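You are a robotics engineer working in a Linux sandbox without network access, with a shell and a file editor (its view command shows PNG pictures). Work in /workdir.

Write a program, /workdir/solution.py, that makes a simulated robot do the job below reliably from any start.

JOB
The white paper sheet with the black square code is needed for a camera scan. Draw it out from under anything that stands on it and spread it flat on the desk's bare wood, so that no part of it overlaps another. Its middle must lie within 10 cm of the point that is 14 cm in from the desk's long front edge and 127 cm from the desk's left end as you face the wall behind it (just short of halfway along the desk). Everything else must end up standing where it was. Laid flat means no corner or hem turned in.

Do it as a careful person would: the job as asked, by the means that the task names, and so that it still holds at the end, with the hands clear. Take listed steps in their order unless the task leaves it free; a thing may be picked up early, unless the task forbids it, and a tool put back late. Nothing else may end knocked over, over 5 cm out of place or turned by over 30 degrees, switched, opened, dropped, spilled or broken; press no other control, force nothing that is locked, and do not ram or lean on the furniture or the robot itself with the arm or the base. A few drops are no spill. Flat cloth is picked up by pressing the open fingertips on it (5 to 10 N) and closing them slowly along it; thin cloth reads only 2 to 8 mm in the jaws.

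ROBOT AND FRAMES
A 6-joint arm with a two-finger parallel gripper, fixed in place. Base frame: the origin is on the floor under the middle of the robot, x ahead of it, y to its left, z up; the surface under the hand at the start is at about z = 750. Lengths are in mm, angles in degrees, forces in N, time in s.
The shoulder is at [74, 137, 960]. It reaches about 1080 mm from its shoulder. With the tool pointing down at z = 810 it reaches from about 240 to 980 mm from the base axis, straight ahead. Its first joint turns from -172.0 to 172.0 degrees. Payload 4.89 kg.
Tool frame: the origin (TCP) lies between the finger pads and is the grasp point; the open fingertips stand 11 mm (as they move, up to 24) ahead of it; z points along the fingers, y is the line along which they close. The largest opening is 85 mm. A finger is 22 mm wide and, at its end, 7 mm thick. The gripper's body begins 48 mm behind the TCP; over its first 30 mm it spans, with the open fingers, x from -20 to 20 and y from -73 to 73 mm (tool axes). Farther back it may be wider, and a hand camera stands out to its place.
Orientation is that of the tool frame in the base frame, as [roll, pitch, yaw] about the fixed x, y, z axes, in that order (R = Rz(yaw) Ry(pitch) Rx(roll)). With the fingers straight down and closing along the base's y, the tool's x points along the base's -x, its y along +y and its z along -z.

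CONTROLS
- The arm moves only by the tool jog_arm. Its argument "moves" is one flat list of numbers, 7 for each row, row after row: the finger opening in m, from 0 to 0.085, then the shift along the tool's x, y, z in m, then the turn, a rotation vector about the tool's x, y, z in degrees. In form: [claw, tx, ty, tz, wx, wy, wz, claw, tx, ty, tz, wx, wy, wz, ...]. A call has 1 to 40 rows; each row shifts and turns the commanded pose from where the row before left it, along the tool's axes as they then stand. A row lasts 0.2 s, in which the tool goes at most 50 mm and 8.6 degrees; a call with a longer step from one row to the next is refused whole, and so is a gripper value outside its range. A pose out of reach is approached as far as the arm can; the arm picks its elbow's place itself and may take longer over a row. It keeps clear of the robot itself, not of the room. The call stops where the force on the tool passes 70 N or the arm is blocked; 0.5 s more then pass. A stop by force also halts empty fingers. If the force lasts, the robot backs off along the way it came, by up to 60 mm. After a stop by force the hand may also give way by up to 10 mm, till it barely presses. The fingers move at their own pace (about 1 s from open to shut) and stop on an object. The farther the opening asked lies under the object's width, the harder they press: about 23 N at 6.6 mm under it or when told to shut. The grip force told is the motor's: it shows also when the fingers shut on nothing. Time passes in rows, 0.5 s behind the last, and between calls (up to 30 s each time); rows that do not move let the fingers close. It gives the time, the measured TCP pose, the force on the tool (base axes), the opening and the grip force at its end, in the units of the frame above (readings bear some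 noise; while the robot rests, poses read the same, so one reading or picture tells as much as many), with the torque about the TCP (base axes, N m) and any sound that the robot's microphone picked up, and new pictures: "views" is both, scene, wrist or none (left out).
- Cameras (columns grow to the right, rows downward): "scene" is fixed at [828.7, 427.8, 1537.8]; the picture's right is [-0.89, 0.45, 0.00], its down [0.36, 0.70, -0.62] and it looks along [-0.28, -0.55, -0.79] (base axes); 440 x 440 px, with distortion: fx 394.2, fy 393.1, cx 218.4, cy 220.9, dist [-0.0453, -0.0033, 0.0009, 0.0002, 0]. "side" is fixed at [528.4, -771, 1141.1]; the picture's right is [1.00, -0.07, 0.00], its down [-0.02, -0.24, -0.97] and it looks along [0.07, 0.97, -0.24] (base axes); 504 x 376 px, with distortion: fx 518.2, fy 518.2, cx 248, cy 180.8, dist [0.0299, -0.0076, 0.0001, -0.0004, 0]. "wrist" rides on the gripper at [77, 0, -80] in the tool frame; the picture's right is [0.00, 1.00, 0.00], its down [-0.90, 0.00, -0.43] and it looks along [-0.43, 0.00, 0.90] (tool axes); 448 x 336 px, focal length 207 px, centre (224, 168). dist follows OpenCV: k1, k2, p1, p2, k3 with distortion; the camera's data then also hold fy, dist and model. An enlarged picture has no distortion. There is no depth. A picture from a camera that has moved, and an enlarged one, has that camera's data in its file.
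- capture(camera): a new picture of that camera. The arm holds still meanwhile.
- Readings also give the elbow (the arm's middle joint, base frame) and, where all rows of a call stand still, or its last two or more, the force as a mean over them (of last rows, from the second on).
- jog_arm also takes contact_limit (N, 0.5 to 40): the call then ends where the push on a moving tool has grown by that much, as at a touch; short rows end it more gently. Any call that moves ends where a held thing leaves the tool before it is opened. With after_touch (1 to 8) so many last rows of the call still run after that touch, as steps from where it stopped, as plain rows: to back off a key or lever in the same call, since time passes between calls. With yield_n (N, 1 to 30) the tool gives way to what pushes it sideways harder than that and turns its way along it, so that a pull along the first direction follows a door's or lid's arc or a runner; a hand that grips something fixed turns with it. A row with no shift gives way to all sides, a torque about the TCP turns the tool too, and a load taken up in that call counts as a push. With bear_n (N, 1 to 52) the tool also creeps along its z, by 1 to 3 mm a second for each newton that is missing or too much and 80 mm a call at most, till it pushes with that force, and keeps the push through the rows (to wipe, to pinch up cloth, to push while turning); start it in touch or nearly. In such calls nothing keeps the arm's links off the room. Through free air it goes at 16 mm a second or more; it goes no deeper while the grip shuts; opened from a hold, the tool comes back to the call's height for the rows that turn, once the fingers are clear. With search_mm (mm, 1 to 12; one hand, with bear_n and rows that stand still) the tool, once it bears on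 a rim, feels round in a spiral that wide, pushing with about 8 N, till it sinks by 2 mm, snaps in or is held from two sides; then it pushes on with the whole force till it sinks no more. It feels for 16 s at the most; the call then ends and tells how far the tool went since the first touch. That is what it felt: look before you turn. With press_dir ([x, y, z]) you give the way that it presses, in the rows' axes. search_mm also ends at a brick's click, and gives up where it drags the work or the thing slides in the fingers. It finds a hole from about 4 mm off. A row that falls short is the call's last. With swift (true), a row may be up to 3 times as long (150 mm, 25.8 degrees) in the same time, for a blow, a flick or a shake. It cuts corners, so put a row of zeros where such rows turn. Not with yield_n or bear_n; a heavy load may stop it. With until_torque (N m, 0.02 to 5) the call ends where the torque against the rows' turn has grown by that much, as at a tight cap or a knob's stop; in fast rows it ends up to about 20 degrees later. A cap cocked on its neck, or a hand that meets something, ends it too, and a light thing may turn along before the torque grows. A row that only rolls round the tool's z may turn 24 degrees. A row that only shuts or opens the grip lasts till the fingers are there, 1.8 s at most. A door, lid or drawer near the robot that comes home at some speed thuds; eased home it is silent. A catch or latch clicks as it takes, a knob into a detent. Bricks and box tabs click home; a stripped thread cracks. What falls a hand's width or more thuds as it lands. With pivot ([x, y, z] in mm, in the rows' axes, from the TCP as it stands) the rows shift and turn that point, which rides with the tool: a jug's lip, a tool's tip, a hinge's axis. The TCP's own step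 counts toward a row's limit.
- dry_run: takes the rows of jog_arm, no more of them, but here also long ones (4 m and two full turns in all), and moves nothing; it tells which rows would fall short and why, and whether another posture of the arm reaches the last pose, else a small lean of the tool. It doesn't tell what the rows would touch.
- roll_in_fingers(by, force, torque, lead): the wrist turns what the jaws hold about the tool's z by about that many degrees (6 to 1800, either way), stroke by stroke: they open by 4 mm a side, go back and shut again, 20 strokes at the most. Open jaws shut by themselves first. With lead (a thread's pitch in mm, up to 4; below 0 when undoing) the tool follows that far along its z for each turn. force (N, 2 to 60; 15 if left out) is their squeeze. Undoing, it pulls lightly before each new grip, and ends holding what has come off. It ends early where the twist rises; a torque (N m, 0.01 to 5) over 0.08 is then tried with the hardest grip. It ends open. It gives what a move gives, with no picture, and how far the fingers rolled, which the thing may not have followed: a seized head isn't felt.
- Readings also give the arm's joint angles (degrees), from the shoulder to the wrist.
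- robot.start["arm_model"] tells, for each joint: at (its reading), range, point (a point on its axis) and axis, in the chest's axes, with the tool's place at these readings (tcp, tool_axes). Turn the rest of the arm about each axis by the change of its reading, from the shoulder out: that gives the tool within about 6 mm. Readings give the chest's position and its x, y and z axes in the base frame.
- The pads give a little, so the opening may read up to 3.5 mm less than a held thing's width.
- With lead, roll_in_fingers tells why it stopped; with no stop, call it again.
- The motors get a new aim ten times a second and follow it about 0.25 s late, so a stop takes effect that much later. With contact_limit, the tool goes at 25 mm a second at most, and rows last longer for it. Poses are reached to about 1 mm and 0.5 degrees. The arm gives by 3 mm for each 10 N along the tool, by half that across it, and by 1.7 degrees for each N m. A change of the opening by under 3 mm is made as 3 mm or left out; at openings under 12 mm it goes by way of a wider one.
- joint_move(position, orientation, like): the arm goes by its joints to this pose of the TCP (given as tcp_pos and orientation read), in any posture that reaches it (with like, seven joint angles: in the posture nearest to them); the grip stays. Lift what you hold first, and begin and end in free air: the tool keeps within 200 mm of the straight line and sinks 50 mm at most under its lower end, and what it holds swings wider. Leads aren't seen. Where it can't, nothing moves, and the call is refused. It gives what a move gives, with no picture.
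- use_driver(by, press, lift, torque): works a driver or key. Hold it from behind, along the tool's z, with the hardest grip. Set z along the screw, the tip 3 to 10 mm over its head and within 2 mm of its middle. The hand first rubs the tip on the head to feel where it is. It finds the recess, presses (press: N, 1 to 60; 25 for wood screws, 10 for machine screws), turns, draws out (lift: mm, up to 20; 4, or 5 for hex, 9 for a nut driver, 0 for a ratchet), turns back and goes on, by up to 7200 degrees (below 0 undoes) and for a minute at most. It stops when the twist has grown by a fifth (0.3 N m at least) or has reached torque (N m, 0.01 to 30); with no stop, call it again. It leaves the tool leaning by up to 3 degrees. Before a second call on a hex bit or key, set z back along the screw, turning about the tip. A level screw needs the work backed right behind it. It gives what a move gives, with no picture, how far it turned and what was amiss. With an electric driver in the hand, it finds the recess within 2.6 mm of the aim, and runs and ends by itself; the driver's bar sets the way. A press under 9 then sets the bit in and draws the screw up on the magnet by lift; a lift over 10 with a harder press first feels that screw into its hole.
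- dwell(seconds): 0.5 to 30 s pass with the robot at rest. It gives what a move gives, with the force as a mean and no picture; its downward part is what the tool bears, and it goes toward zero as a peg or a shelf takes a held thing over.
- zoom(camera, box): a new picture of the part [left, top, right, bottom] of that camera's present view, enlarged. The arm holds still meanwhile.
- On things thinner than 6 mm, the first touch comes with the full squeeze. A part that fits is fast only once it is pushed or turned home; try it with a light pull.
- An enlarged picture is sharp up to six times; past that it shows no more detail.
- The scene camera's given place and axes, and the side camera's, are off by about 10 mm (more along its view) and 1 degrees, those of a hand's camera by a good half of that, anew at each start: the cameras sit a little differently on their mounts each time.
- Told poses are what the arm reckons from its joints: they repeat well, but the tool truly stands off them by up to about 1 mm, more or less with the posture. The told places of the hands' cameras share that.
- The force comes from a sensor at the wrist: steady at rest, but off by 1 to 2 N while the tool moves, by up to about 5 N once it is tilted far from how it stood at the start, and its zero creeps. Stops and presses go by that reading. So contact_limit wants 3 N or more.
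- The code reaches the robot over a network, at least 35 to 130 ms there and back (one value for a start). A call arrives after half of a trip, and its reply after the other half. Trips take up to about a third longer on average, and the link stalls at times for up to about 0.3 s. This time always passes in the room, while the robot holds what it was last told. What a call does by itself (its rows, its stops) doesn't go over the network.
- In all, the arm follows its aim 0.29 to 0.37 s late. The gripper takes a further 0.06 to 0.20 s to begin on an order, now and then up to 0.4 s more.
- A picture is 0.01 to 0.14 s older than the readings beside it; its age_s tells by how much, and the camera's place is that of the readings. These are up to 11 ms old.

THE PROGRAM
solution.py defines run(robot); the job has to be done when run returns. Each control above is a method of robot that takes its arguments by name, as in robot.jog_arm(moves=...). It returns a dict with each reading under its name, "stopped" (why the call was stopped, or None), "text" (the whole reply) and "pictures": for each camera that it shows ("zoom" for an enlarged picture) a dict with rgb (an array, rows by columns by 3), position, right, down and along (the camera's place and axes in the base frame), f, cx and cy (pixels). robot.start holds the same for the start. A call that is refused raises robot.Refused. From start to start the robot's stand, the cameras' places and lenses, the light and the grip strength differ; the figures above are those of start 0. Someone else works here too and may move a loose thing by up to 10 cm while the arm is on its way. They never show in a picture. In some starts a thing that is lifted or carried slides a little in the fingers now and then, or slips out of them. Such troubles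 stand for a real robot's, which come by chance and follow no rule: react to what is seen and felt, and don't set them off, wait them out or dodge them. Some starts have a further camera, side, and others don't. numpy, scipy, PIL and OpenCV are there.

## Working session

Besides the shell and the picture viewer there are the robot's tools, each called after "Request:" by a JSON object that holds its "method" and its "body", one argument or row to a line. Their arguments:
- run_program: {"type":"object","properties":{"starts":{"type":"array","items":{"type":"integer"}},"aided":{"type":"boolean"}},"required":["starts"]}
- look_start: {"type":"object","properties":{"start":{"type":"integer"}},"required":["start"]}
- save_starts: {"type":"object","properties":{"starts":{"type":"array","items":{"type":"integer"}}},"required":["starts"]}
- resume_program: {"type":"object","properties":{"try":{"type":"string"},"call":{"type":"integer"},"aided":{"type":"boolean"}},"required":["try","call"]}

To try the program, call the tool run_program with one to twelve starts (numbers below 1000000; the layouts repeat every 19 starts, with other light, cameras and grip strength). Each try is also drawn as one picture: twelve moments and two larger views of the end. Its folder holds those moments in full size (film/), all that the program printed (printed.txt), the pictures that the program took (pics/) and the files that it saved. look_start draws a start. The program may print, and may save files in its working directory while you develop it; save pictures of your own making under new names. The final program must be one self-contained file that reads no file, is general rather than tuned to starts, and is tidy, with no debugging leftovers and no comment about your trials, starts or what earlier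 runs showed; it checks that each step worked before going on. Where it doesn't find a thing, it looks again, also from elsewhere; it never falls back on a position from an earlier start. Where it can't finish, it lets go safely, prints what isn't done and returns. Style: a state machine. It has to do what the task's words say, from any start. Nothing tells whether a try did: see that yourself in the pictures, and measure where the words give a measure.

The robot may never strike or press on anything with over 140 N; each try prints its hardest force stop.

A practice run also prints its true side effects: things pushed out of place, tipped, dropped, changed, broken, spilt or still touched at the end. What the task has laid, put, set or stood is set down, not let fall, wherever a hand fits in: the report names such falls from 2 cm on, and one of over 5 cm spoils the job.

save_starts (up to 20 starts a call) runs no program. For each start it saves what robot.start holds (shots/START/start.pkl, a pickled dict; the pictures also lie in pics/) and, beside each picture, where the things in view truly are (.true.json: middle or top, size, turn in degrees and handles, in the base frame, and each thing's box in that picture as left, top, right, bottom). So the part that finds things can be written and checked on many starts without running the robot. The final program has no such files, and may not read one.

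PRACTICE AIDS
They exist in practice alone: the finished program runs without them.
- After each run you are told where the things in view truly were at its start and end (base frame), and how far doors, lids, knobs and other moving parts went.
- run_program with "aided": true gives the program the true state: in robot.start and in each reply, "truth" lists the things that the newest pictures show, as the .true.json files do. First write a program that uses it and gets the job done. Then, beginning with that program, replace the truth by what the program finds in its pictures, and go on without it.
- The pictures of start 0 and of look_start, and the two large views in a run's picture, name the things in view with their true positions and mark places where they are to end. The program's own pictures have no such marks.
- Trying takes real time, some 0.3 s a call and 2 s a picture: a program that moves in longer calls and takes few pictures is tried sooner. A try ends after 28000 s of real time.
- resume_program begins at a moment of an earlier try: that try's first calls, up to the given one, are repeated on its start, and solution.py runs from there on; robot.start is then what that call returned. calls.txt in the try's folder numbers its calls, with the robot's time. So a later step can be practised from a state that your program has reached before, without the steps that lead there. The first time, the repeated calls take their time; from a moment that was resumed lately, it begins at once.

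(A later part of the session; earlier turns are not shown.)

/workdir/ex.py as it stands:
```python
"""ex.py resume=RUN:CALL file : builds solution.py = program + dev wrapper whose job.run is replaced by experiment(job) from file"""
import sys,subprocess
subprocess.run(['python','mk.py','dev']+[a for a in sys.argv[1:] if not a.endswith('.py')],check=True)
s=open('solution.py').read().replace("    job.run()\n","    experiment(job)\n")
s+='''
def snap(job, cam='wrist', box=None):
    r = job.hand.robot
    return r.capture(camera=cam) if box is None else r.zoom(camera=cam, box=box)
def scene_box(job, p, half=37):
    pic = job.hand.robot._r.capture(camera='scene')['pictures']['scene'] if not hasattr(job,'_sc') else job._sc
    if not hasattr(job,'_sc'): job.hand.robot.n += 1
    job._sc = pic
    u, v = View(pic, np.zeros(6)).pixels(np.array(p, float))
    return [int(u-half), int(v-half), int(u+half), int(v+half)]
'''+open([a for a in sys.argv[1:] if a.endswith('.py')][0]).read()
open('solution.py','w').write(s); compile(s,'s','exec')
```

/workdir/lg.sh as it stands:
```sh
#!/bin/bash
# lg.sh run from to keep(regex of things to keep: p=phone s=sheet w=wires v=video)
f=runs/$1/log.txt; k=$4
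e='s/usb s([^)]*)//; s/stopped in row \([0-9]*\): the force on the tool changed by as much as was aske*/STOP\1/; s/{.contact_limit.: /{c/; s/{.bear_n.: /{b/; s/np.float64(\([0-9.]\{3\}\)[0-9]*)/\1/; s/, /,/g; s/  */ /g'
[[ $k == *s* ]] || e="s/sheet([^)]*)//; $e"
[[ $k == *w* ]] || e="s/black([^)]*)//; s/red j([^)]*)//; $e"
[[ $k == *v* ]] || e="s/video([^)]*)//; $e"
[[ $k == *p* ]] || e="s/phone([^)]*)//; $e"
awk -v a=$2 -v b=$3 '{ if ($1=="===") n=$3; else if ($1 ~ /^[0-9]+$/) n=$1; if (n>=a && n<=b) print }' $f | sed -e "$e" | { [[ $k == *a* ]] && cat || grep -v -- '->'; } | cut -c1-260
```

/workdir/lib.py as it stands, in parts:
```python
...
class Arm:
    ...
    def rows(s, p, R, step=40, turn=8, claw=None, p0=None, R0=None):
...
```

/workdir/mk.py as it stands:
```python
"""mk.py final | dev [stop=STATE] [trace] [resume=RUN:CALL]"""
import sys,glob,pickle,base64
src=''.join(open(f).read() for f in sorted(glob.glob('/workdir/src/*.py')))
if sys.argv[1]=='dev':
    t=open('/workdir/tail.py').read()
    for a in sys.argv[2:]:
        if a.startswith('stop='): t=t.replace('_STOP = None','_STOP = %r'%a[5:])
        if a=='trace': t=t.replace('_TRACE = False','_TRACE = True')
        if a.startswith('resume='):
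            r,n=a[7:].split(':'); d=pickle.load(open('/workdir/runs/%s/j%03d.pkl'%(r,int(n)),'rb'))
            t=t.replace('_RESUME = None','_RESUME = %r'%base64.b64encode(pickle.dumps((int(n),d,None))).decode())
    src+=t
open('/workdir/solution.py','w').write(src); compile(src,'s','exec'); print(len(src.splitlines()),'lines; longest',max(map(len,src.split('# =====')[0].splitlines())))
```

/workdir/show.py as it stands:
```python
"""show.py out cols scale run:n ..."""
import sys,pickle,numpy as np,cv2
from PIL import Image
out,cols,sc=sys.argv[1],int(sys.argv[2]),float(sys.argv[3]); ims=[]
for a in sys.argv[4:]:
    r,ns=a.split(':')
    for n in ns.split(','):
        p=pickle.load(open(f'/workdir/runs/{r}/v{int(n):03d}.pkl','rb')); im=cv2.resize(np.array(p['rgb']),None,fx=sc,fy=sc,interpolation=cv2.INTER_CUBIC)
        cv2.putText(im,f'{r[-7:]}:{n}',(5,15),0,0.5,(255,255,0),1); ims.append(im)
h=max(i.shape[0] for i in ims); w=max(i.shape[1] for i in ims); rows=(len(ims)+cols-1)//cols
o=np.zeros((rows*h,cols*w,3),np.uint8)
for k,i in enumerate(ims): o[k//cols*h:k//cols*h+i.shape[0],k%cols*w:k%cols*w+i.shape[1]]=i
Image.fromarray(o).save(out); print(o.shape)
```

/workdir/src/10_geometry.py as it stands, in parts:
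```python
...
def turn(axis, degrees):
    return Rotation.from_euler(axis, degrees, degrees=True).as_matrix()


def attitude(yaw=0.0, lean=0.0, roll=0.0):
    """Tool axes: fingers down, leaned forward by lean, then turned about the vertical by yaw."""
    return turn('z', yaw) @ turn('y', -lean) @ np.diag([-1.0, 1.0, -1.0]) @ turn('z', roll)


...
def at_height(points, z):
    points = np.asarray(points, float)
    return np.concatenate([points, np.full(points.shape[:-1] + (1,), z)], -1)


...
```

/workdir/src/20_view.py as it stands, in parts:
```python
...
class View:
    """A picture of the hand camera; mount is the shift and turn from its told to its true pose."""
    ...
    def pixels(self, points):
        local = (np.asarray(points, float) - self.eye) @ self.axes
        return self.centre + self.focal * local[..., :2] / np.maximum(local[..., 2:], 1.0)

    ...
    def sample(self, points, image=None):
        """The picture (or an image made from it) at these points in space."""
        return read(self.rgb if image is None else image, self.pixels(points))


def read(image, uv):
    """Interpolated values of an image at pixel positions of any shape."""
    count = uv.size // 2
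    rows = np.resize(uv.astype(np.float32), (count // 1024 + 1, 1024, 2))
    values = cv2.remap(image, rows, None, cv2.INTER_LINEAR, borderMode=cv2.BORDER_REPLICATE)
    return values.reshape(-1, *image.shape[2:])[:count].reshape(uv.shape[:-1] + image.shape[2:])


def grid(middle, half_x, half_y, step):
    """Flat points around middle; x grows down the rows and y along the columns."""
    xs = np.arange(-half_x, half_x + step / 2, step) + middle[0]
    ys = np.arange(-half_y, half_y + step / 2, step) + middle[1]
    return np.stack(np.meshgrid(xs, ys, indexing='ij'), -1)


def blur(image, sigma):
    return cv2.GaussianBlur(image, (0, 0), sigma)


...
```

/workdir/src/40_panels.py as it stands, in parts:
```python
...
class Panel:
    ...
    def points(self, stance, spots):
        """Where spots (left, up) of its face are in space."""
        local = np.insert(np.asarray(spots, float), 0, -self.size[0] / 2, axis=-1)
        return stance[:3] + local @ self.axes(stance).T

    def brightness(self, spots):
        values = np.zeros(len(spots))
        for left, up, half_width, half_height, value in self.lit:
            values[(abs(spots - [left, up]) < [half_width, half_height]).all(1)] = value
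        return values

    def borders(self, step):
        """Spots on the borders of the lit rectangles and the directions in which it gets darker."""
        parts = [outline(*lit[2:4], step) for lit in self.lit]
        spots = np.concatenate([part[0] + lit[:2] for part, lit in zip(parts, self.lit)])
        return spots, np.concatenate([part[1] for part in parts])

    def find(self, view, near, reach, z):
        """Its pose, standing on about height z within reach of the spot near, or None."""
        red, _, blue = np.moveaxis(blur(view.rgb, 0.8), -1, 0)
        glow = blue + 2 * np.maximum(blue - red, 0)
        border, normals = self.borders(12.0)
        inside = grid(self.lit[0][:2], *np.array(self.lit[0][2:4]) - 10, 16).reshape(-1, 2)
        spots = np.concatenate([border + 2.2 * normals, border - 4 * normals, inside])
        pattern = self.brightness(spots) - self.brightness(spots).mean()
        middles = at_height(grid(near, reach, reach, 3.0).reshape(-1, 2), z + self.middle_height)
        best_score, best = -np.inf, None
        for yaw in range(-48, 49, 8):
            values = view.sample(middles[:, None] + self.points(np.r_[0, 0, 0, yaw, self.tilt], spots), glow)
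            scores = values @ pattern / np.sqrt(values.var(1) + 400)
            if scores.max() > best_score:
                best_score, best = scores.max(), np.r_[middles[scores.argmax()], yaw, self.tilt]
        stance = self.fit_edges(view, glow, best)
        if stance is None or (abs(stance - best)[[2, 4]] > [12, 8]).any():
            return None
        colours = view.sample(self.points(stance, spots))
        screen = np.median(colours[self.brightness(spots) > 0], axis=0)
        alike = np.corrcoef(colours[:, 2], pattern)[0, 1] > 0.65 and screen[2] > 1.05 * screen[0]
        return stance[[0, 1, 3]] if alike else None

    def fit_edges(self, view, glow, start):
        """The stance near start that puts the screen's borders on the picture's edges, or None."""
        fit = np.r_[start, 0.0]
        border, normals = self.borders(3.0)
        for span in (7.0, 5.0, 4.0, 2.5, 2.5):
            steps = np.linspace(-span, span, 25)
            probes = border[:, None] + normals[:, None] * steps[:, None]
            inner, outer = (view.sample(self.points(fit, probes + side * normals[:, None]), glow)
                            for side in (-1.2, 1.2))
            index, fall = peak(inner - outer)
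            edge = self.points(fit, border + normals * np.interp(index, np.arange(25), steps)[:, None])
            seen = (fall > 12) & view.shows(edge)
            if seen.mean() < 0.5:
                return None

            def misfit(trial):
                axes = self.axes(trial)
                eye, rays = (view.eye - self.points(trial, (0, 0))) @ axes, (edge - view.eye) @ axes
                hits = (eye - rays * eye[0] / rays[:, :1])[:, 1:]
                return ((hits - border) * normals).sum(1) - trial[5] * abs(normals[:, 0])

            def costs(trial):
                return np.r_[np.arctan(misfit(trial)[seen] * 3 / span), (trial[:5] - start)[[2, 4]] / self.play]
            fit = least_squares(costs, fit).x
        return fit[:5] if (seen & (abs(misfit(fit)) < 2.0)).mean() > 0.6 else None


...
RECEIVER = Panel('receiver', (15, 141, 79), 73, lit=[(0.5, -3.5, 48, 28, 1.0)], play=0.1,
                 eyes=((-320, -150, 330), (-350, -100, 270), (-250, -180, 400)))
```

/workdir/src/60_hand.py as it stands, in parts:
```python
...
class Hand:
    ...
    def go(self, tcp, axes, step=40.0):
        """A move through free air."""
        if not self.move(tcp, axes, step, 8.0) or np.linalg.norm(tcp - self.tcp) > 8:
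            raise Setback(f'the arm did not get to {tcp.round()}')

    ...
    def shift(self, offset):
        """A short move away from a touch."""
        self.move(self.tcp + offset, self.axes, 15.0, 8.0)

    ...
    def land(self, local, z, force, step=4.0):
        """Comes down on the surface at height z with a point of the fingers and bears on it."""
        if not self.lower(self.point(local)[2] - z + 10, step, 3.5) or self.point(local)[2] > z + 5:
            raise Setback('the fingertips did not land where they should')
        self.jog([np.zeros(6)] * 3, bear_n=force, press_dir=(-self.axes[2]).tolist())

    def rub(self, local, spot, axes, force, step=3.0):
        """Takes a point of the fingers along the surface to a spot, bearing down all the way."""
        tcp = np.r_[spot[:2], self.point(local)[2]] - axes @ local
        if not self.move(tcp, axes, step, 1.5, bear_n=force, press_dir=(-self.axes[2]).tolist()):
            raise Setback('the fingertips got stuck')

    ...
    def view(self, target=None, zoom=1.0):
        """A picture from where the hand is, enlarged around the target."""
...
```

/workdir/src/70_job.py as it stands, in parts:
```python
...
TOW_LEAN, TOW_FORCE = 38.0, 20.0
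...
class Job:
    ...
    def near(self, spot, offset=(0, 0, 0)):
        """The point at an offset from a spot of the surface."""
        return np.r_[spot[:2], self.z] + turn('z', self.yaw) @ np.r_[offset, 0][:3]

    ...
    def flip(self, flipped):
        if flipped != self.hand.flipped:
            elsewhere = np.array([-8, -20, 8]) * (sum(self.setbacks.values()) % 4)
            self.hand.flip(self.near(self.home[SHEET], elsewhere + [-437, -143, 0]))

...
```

```bash
cd /workdir; ./lg.sh $(ls runs | tail -1) 160 200 v | cut -c1-200
```

```text
165 308.4 jog [791.2,87.3,966.4] [179.9,58.0,-179.2] F [5.5,2.5,1.2] op 14.1 0.1 
166 310.4 jog [876.9,159.0,881.4] [180.0,58.1,-179.1] F [5.7,2.3,2.1] op 14.1 0.0 
167 313.3 jog [927.1,159.8,865.1] [180.0,58.1,-179.1] F [5.4,2.8,1.8] op 14.1 0.0 {c6.0} video(936,163,793 y1 t81) 
168 315.8 jog [927.3,160.1,854.0] [179.9,58.2,-179.1] F [6.1,2.5,2.6] op 14.1 0.2 {c3.5} STOP9 video(936,163,793 y1 t81) 
169 317.2 jog [927.3,160.1,853.9] [179.9,58.4,-179.2] F [6.2,2.3,5.7] op 14.1 0.0 {b6.0} video(936,163,793 y1 t81) 
170 318.8 jog [927.2,160.1,853.8] [179.9,58.8,-179.2] F [6.3,2.4,12.9] op 14.1 0.0 {b12} video(936,163,793 y1 t81) 
171 320.4 jog [930.8,159.8,853.9] [179.9,58.1,-179.1] F [5.0,4.9,12.2] op 14.1 0.1 {b12.0} video(938,163,793 y1 t78) 
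172 322.0 jog [934.3,160.1,853.2] [179.8,58.1,-179.1] F [5.6,4.8,12.7] op 14.1 0.1 {b12.0} video(940,163,793 y1 t76) 
173 323.7 jog [938.4,160.1,852.6] [-180.0,57.9,-178.9] F [4.4,5.1,10.2] op 14.4 0.2 {b12.0} video(942,163,793 y1 t73) 
174 325.5 jog [942.6,159.5,851.6] [-180.0,57.7,-178.8] F [2.9,2.7,11.2] op 14.4 0.4 {b12.0} video(942,163,793 y1 t73) 
175 326.5 jog [942.5,159.6,858.2] [-179.6,57.0,-178.5] F [5.5,2.9,2.0] op 14.1 0.0 
176 capture video(942,163,793 y1 t73) 
177 328.4 jog [791.4,87.6,965.0] [-180.0,58.2,-178.8] F [5.7,3.0,1.6] op 14.1 0.0 
178 capture video(942,163,793 y1 t73)
```

```bash
cd /workdir; cat > tw.sh <<'E'
#!/bin/bash
python - "$@" <<'P'
import sys,re
for run in sys.argv[1:]:
    print('##',run); on=False; row=[]
    for l in open(f'/workdir/runs/{run}/log.txt'):
        if l.startswith('==='): on='DRAW' in l; continue
        if on and ('bear_n' in l or 'zoom' in l):
            m=re.match(r'\s*(\d+) \S+ jog \[(.*?)\] \[.*?\] F \[(.*?)\]',l); s=re.search(r'sheet\((.*?)\)',l)
            if m:
                p=[float(x) for x in m.group(2).split(',')]; f=[float(x) for x in m.group(3).split(',')]
                print(m.group(1),'%.0f,%.0f F%.0f,%.0f,%.0f'%(p[0],p[1],*f),s and s.group(1))
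            elif s: print('   see',s.group(1))
P
E
chmod +x tw.sh; ./tw.sh 035_start2 035_start8 035_start0 035_start5
```

```text
## 035_start2
   see 917,13,-22.6 top754 c0=753
71 894,148 F-2,1,19 917,13,-22.6 top754 c0=753
72 876,152 F16,-3,21 901,16,-22.3 top762 c0=758
73 844,159 F10,-2,19 868,22,-22.3 top755 c0=755
74 821,158 F10,1,19 852,23,-19.5 top760 c0=760
75 794,154 F11,2,20 830,20,-17.3 top762 c0=762
76 779,170 F6,-8,21 803,33,-21.9 top760 c0=760
   see 800,35,-22.4 top760 c0=758
84 751,50 F-3,-1,13 800,35,-22.4 top761 c0=761
85 733,38 F3,4,12 783,22,-24.1 top759 c0=758
   see 783,22,-24.2 top760 c0=758
## 035_start8
   see 917,12,-22.6 top754 c0=753
88 893,148 F-5,-1,20 917,12,-22.6 top754 c0=753
89 872,153 F14,-5,21 897,16,-22.6 top762 c0=757
90 842,160 F9,-3,19 866,24,-22.2 top755 c0=754
91 818,159 F8,-1,21 854,26,-17.2 top757 c0=754
92 793,156 F9,0,21 835,24,-14.9 top759 c0=755
93 777,171 F6,-9,20 806,36,-20.1 top757 c0=754
   see 806,36,-20.1 top758 c0=754
101 749,38 F-4,2,12 806,36,-20.1 top758 c0=754
102 728,30 F4,3,13 786,23,-24.3 top757 c0=750
   see 786,24,-24.2 top758 c0=752
## 035_start0
   see 917,62,-22.6 top754 c0=753
71 892,199 F1,2,18 917,62,-22.6 top754 c0=753
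72 873,202 F17,-2,18 901,65,-22.0 top764 c0=758
73 842,207 F14,-1,20 870,71,-21.1 top759 c0=756
74 817,208 F14,2,20 864,76,-13.4 top753 c0=753
75 792,204 F13,2,19 854,79,-6.3 top753 c0=753
76 777,220 F10,-7,19 826,90,-12.3 top754 c0=754
   see 824,90,-12.4 top754 c0=753
84 754,64 F-3,0,13 824,90,-12.5 top756 c0=753
85 708,60 F5,0,13 783,71,-23.9 top754 c0=751
   see 783,71,-23.9 top754 c0=751
## 035_start5
   see 917,12,-22.6 top754 c0=753
71 892,147 F-5,-0,20 917,12,-22.6 top754 c0=753
72 872,151 F15,-4,19 900,15,-21.9 top763 c0=759
73 841,158 F10,-3,19 868,24,-21.3 top756 c0=756
74 818,157 F9,-0,20 864,27,-13.3 top753 c0=753
75 791,152 F10,2,19 856,29,-5.4 top753 c0=753
76 775,169 F4,-10,19 826,40,-11.7 top754 c0=754
   see 824,42,-12.0 top754 c0=753
84 752,7 F-4,0,13 824,41,-12.0 top754 c0=753
85 706,1 F4,1,13 784,20,-23.8 top754 c0=753
   see 784,20,-23.9 top754 c0=753
```

```bash
cd /workdir; cat > e1.py <<'P'
def experiment(job):
    hand = job.hand
    job.flip(False)
    home = job.home[RECEIVER]
    spot = job.near(home, (-40, 5))
    axes = attitude(job.yaw, TOW_LEAN)
    hand.claw = 36.0
    heel = np.array([11, 0, 22.5])
    for offset, step in (((-210, -100, 125), 40), ((-90, -5, 35), 30), ((0, 0, 17), 20)):
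        hand.go(job.near(spot, offset) - axes @ heel, axes, step)
    hand.land(heel, job.z, 22)
    for ahead, left, yaw in ((-20, 3, 2), (-40, 7, 5), (-60, 9, 8), (-80, 9, 9), (-100, 9, 9), (-112, 9, 9)):
        hand.rub(heel, job.near(spot, (ahead, left)), attitude(job.yaw + yaw, TOW_LEAN), 22)
    hand.shift([0, 0, 20]); snap(job)
P
python ex.py trace resume=023_start1:60 e1.py
```

```text
1157 lines; longest 113
```

Request:
{"method": "resume_program", "body": {
  "try": "023_start1",
  "call": 60,
  "aided": true
}}

```text
start 1: the program ran to its end; ended at 134 s after 16 calls; force stops 0; side effects: phone was pushed out of place; picture: runs/038_start1/film.png
truly, at the start (base frame, mm): marker sheet middle [917.0, -37.0, 753.0], its own corners [[877.0, 140.0, 753.0], [763.0, -134.0, 753.0], [957.0, -215.0, 753.0], [1071.0, 60.0, 754.0]], 100% lying open; desk front strip top [600.0, -420.0, 750.0], turned -90.0 degrees
truly, at the end (base frame, mm): marker sheet middle [811.0, -26.0, 753.0], its own corners [[760.0, 148.0, 753.0], [664.0, -132.0, 750.0], [862.0, -201.0, 753.0], [959.0, 80.0, 753.0]], 100% lying open; desk front strip top [600.0, -420.0, 750.0], turned -90.0 degrees; video receiver middle [826.0, 85.0, 793.0], turned -86.0 degrees; receiver record button middle [814.0, 22.0, 771.0], slid to -0.0 (shut 0.0, open 1.0); receiver channel button middle [818.0, 22.0, 784.0], slid to -0.0 (shut 0.0, open 1.0); receiver power button middle [831.0, 23.0, 825.0], slid to -0.0 (shut 0.0, open 1.0); receiver stand middle [866.0, 87.0, 770.0], turned to 58.0 degrees (shut 0.0, open 58.0); outer whip aerial middle [847.0, 121.0, 877.0], turned to -0.1 degrees (shut 0.0, open 75.0); inner whip aerial middle [852.0, 45.0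, 875.0], turned to -0.1 degrees (shut 0.0, open 75.0); usb stick middle [843.0, 195.0, 758.0], turned -4.0 degrees; black jumper wire middle [903.0, -7.0, 754.0]; red jumper wire middle [914.0, -8.0, 754.0]; aisle side heavy motor middle [658.0, 298.0, 860.0], turned to 0.0 degrees (shut 0.0, open 360.0); propeller nut middle [658.0, 298.0, 907.0], turned -90.0 degrees; inner heavy motor middle [1034.0, -36.0, 864.0], turned to 0.0 degrees (shut 0.0, open 360.0); desk mat middle [983.0, -128.0, 751.0], turned -88.0 degrees
truly, parts that move: phone stand turns from 0 (shut) to 44 (open) degrees: 43.9 at the start, 43.9 to 43.9 on the way, 43.9 at the end; aisle side small motor turns from 0 (shut) to 360 (open) degrees: -0 at the start, -0 to -0 on the way, -0 at the end; battery strap turns from 0 (shut) to 150 (open) degrees: -0 at the start, -0 to -0 on the way, -0 at the end; receiver power button slides from 0 (shut) to 1 (open) mm: -0 at the start, -0 to -0 on the way, -0 at the end; outer small motor turns from 0 (shut) to 360 (open) degrees: -0 at the start, -0 to -0 on the way, -0 at the end; inner whip aerial turns from 0 (shut) to 75 (open) degrees: -0 at the start, -0.1 to -0 on the way, -0.1 at the end; receiver channel button slides from 0 (shut) to 1 (open) mm: -0 at the start, -0 to -0 on the way, -0 at the end; receiver record button slides from 0 (shut) to 1 (open) mm: -0 at the start, -0 to -0 on the way, -0 at the end
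```

```bash
cd /workdir; ./lg.sh $(ls runs | tail -1) 66 100 sv | cut -c1-200
```

```text
 66 116.9 jog [891.7,75.8,796.5] [-179.9,38.2,-179.9] F [-1.0,-0.6,2.4] op 36.0 0.0 
 67 118.9 jog [891.5,75.8,778.8] [-179.9,38.3,-179.9] F [-0.2,-0.6,3.4] op 36.0 0.0 {c3.5} STOP7 sheet(917,-37,-22.6 top754 c0=753) video(938,72,793 y1 t73) 
 68 120.2 jog [891.6,75.7,778.3] [179.8,38.9,179.9] F [-3.5,-1.0,21.3] op 36.9 2.1 {b22} sheet(917,-37,-22.6 top754 c0=753) video(939,72,793 y1 t73) 
 69 122.3 jog [876.7,77.0,778.5] [-179.9,39.4,-177.7] F [13.7,-1.8,21.3] op 36.3 0.5 {b22} sheet(903,-36,-22.9 top759 c0=756) video(926,73,793 y1 t73) 
 70 124.7 jog [851.5,82.3,778.3] [-179.5,37.6,-175.1] F [11.6,-4.3,22.1] op 36.9 1.5 {b22} sheet(878,-32,-23.0 top761 c0=755) video(900,78,793 y1 t73) 
 71 126.8 jog [831.1,84.3,778.3] [-179.9,37.8,-171.5] F [9.1,-3.1,21.6] op 36.9 2.2 {b22} sheet(866,-26,-18.2 top755 c0=755) video(880,85,793 y5 t73) 
 72 128.9 jog [811.4,85.2,778.2] [-180.0,37.9,-170.7] F [9.4,-1.5,21.4] op 36.3 1.2 {b22} sheet(848,-25,-17.4 top753 c0=753) video(860,86,793 y6 t73) 
 73 131.0 jog [792.2,83.8,778.4] [180.0,38.0,-171.0] F [8.9,-0.1,22.3] op 36.3 0.6 {b22} sheet(829,-26,-17.6 top753 c0=753) video(841,85,793 y5 t73) 
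 74 132.6 jog [779.8,84.0,778.2] [-179.9,38.0,-171.0] F [9.5,-1.7,22.4] op 36.3 1.4 {b22} sheet(816,-26,-17.6 top753 c0=753) video(828,85,793 y5 t73) 
 75 133.7 jog [776.2,84.2,788.0] [178.9,36.6,-172.2] F [-0.6,-1.2,2.1] op 36.0 0.0 
 76 capture sheet(811,-26,-19.0 top753 c0=753) video(826,85,793 y4 t73) 
```

```bash
cd /workdir; python - <<'P'
s=open('src/40_panels.py').read()
a=s.index("    def find(self, view"); b=s.index("    def fit_edges")
s=s[:a]+'''    def find(self, view, near, reach, z):
        """Its pose, standing on about height z within reach of the spot near, or None."""
        middles = at_height(grid(near, reach, reach, 3.0).reshape(-1, 2), z + self.middle_height)
        stance = self.search(view, middles, [(yaw, self.tilt) for yaw in range(-48, 49, 8)])
        return None if stance is None else stance[[0, 1, 3]]

    def follow(self, view, stance):
        """Its stance after it may have slid or tilted a little from this one, or None."""
        slides = np.insert(grid((0, 0), 15, 21, 1.5).reshape(-1, 2), 1, 0, axis=1) @ turn('z', stance[3]).T
        return self.search(view, stance[:3] + slides, [stance[3:] + [0, tilt] for tilt in range(-15, 19, 3)])

    def search(self, view, middles, turns):
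        """The stance that fits the picture, starting from the best of these middles and (yaw, tilt), or None."""
        red, _, blue = np.moveaxis(blur(view.rgb, 0.8), -1, 0)
        glow = blue + 2 * np.maximum(blue - red, 0)
        border, normals = self.borders(12.0)
        inside = grid(self.lit[0][:2], *np.array(self.lit[0][2:4]) - 10, 16).reshape(-1, 2)
        spots = np.concatenate([border + 2.2 * normals, border - 4 * normals, inside])
        pattern = self.brightness(spots) - self.brightness(spots).mean()
        best_score, best = -np.inf, None
        for angles in turns:
            values = view.sample(middles[:, None] + self.points(np.r_[0, 0, 0, angles], spots), glow)
            scores = values @ pattern / np.sqrt(values.var(1) + 400)
            if scores.max() > best_score:
                best_score, best = scores.max(), np.r_[middles[scores.argmax()], angles]
        stance = self.fit_edges(view, glow, best)
        if stance is None or (abs(stance - best)[[2, 4]] > [12, 20]).any():
            return None
        colours = view.sample(self.points(stance, spots))
        screen = np.median(colours[self.brightness(spots) > 0], axis=0)
        alike = np.corrcoef(colours[:, 2], pattern)[0, 1] > 0.65 and screen[2] > 1.05 * screen[0]
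        return stance if alike else None

'''+s[b:]
s=s.replace("(trial[:5] - start)[[2, 4]] / self.play]","(trial[:5] - start)[[2, 4]] / self.play]")
open('src/40_panels.py','w').write(s)
P
cat dev.py; cat > t22.py <<'P'
from dev import *
import glob,re,pickle,sys
for play in ((0.1,0.1),(0.1,3),(0.1,10)):
  RECEIVER.play=np.array(play); rows=[]
  for run in sorted(glob.glob('runs/03[125]_start*')):
    js=sorted(glob.glob(run+'/j*.pkl')); job=pickle.load(open(js[-1],'rb'))
    for f in sorted(glob.glob(run+'/v*.pkl')):
        p=pickle.load(open(f,'rb')); t=[t for t in p['truth'] if t['name']=='video receiver']
        if not t: continue
        t=t[0]; v=View(p,job['mount']); c=np.array(t['centre'])
        uv=v.pixels(c-[0,0,40]); 
        if np.linalg.norm(uv-[224,168])>45 or v.focal[0]<300: continue
        middles = at_height(grid(c[:2]+[20,10], 60, 60, 3.0).reshape(-1, 2), job['z'] + RECEIVER.middle_height)
        s=RECEIVER.search(v,middles,[(y,73) for y in range(-48,49,8)])
        rows.append((f[-17:-4],t['tilt'],None if s is None else s-np.r_[c,t['yaw']+90,t['tilt']],(v.eye-c).round()))
  print('play',play,len(rows),'missed',[(r[0],r[1]) for r in rows if r[2] is None][:8])
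  for lo,hi in((73,73),(74,77),(78,82),(83,90)):
    e=np.array([r[2] for r in rows if r[2] is not None and lo<=r[1]<=hi])
    if len(e): print('  tilt',lo,hi,len(e),'mean',e.mean(0).round(1),'sd',e.std(0).round(1),'max',abs(e).max(0).round(1))
P
python t22.py
```

```text
import glob,pickle,time,sys
DEBUG=False
exec(''.join(open(f).read() for f in sorted(glob.glob('/workdir/src/*.py'))))
def P(run,n): return pickle.load(open(f'/workdir/runs/{run}/{n}.pkl','rb'))
def T(p,name):
    for t in p['truth']:
        if t['name']==name: return t
def sheet_truth(p):
    c=np.array(T(p,'marker sheet')['own_corners'])[:,:2]; d=c[3]-c[0]+c[2]-c[1]; e=c[0]-c[1]+c[3]-c[2]
    return np.r_[c.mean(0), np.degrees(np.arctan2(e[1],e[0]))-90]
S19=[0,1,2,3,4,6,9,11,12,13,15,18]
np.set_printoptions(precision=1,suppress=True,linewidth=200)
play (0.1, 0.1) 42 missed [('5_start0/v222', 90), ('5_start0/v228', 90), ('5_start0/v234', 90), ('5_start0/v240', 90), ('5_start0/v246', 90), ('5_start0/v252', 90), ('5_start2/v151', 78), ('5_start2/v163', 78)]
  tilt 73 73 17 mean [-0.7 -1.2  0.1 -0.1  0. ] sd [1.  0.8 0.6 0.3 0. ] max [2.5 3.  1.1 0.6 0.1]
  tilt 74 77 7 mean [ 0.8 -1.5  0.1  0.  -2.4] sd [1.  0.7 0.5 0.3 1. ] max [2.5 2.3 1.1 0.7 4. ]
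  tilt 78 82 7 mean [ 1.7 -0.5  0.2  0.3 -6. ] sd [1.1 0.9 0.4 0.8 1.3] max [3.  2.2 0.7 1.8 8. ]
play (0.1, 3) 42 missed [('5_start7/v238', 73)]
  tilt 73 73 17 mean [-0.8 -1.2  0.1 -0.1  0.5] sd [1.  0.8 0.6 0.3 0.8] max [2.5 3.  1.1 0.6 2.2]
  tilt 74 77 7 mean [ 0.2 -1.7  0.1 -0.1  0.9] sd [1.  0.8 0.5 0.4 1. ] max [2.5 2.6 1.1 0.6 2.1]
  tilt 78 82 11 mean [ 0.2 -0.7  0.3 -0.  -0.2] sd [1.3 0.7 0.4 0.4 0.6] max [2.2 2.4 0.7 0.8 1.1]
  tilt 83 90 6 mean [-1.1 -0.5  0.9 -0.2  0.2] sd [0.5 0.4 0.  0.1 0.1] max [1.7 0.8 0.9 0.4 0.4]
play (0.1, 10) 42 missed [('5_start7/v238', 73)]
  tilt 73 73 17 mean [-0.7 -1.2  0.1 -0.1  0.6] sd [1.  0.8 0.6 0.3 0.8] max [2.5 3.  1.1 0.6 2.3]
  tilt 74 77 7 mean [ 0.2 -1.7  0.1 -0.1  0.9] sd [1.  0.8 0.5 0.3 1. ] max [2.4 2.6 1.1 0.5 2.1]
  tilt 78 82 11 mean [ 0.2 -0.7  0.3 -0.1 -0.2] sd [1.3 0.7 0.4 0.4 0.6] max [2.2 2.3 0.7 0.8 1.2]
  tilt 83 90 6 mean [-1.1 -0.5  0.9 -0.3  0.3] sd [0.5 0.4 0.  0.1 0.1] max [1.7 0.8 0.9 0.4 0.4]
```

```bash
cd /workdir; ./lg.sh 035_start7 109 142 w | cut -c1-190 | grep -E "black|zoom|==="; ls runs/035_start7/v1[0-4]*.pkl | tr '\n' ' '; python show.py /tmp/a.png 2 1.4 035_start7:111,142,238 035_start5:124
```

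```text
109 zoom black(878,-20,754) red j(890,-22,754)
=== call 109 RETURN_WIRES
111 zoom black(878,-20,754) red j(890,-22,754)
113 199.7 jog [901.3,-21.0,797.7] [-179.9,0.0,177.4] F [0.1,-0.4,-0.5] op 20.4 0.0 {c6.0} red j(890,-22,754) black(878,-20,754) 
114 201.3 jog [889.4,-19.7,784.9] [-179.9,0.0,177.4] F [0.1,0.1,0.0] op 20.4 0.0 {c6.0} red j(890,-22,754) black(878,-20,754) 
115 203.1 jog [889.7,-19.9,779.0] [-179.9,0.0,177.4] F [-0.2,-0.5,0.7] op 20.4 0.0 {c3.5} STOP6 red j(890,-22,754) black(878,-20,754) 
116 204.4 jog [889.8,-19.9,778.8] [-179.9,0.0,177.4] F [-1.1,-0.1,2.9] op 20.4 0.0 {b3.0} red j(890,-22,754) black(879,-20,754) 
117 207.2 jog [911.8,-20.8,779.2] [-179.9,-0.1,177.4] F [0.4,0.0,0.6] op 20.4 0.0 {b3.0} red j(906,-22,754) black(899,-20,754) 
119 209.3 jog [905.4,-20.5,785.0] [-179.9,0.0,177.4] F [0.1,0.4,0.1] op 20.4 0.1 {c6.0} red j(906,-22,754) black(899,-20,754) 
120 211.0 jog [905.7,-20.1,778.9] [-179.9,0.0,177.4] F [0.5,0.0,0.8] op 20.4 0.1 {c3.5} STOP6 red j(906,-22,754) black(899,-20,754) 
121 212.4 jog [905.8,-20.1,778.7] [-179.9,0.0,177.4] F [-0.3,0.6,3.3] op 20.4 0.0 {b3.0} red j(906,-22,754) black(899,-20,754) 
122 215.1 jog [927.9,-22.2,778.8] [179.7,-0.1,177.3] F [-4.6,0.1,6.5] op 20.4 0.3 {b3.0} red j(924,-23,755) black(915,-22,754) 
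124 217.2 jog [921.4,-21.5,785.8] [-179.9,-0.1,177.4] F [0.0,0.5,-0.1] op 20.4 0.1 {c6.0} red j(924,-23,754) black(915,-22,754) 
125 219.1 jog [922.0,-21.2,779.1] [-179.9,-0.1,177.4] F [0.1,0.1,1.2] op 20.4 0.0 {c3.5} STOP6 red j(926,-24,755) black(915,-22,754) 
126 220.5 jog [921.8,-21.0,778.8] [-179.8,-0.1,177.4] F [0.0,-0.4,3.9] op 20.4 0.0 {b3.0} red j(926,-24,755) black(915,-22,754) 
127 223.4 jog [943.5,-23.2,778.7] [-180.0,-0.2,177.3] F [-3.0,0.6,3.2] op 20.4 0.1 {b3.0} red j(946,-25,755) black(934,-23,754) 
129 227.7 jog [925.1,-22.4,787.3] [-179.7,26.1,177.6] F [-1.7,0.5,-0.1] op 20.4 0.0 {c6.0} red j(944,-24,767) black(933,-23,754) 
130 229.5 jog [925.7,-22.8,779.9] [-179.7,26.1,177.5] F [-1.5,0.7,0.6] op 20.4 0.0 {c3.5} STOP6 red j(940,-24,764) black(933,-23,754) 
131 230.9 jog [925.6,-22.8,779.8] [-179.8,26.2,177.5] F [-2.2,0.4,4.0] op 20.4 0.1 {b4.0} red j(940,-24,764) black(933,-23,754) 
132 233.0 jog [944.4,-22.2,779.4] [-180.0,30.0,177.5] F [-3.5,0.5,3.0] op 20.4 0.5 {b4.0} red j(960,-23,764) black(943,-23,755) 
133 235.2 jog [965.3,-22.5,779.4] [179.8,34.8,177.4] F [-3.0,0.8,0.6] op 20.4 0.1 {b4.0} red j(982,-23,766) black(966,-24,755) 
134 237.3 jog [984.7,-22.4,779.2] [-180.0,37.9,177.7] F [-4.6,0.3,3.1] op 20.4 0.1 {b4.0} red j(1002,-23,766) black(987,-24,755) 
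135 239.7 jog [1006.5,-21.8,778.8] [179.9,40.9,177.3] F [-4.9,0.9,3.2] op 20.4 0.1 {b4.0} red j(1024,-22,767) black(1010,-23,755) 
140 zoom 
=== call 140 RETURN_WIRES
142 zoom red j(976,-41,755) black(1002,-23,754)
=== call 142 RETURN_RECEIVER
runs/035_start7/v103.pkl runs/035_start7/v105.pkl runs/035_start7/v107.pkl runs/035_start7/v109.pkl runs/035_start7/v111.pkl runs/035_start7/v140.pkl runs/035_start7/v142.pkl runs/035_start7/v144.pkl (940, 1254, 3)
```

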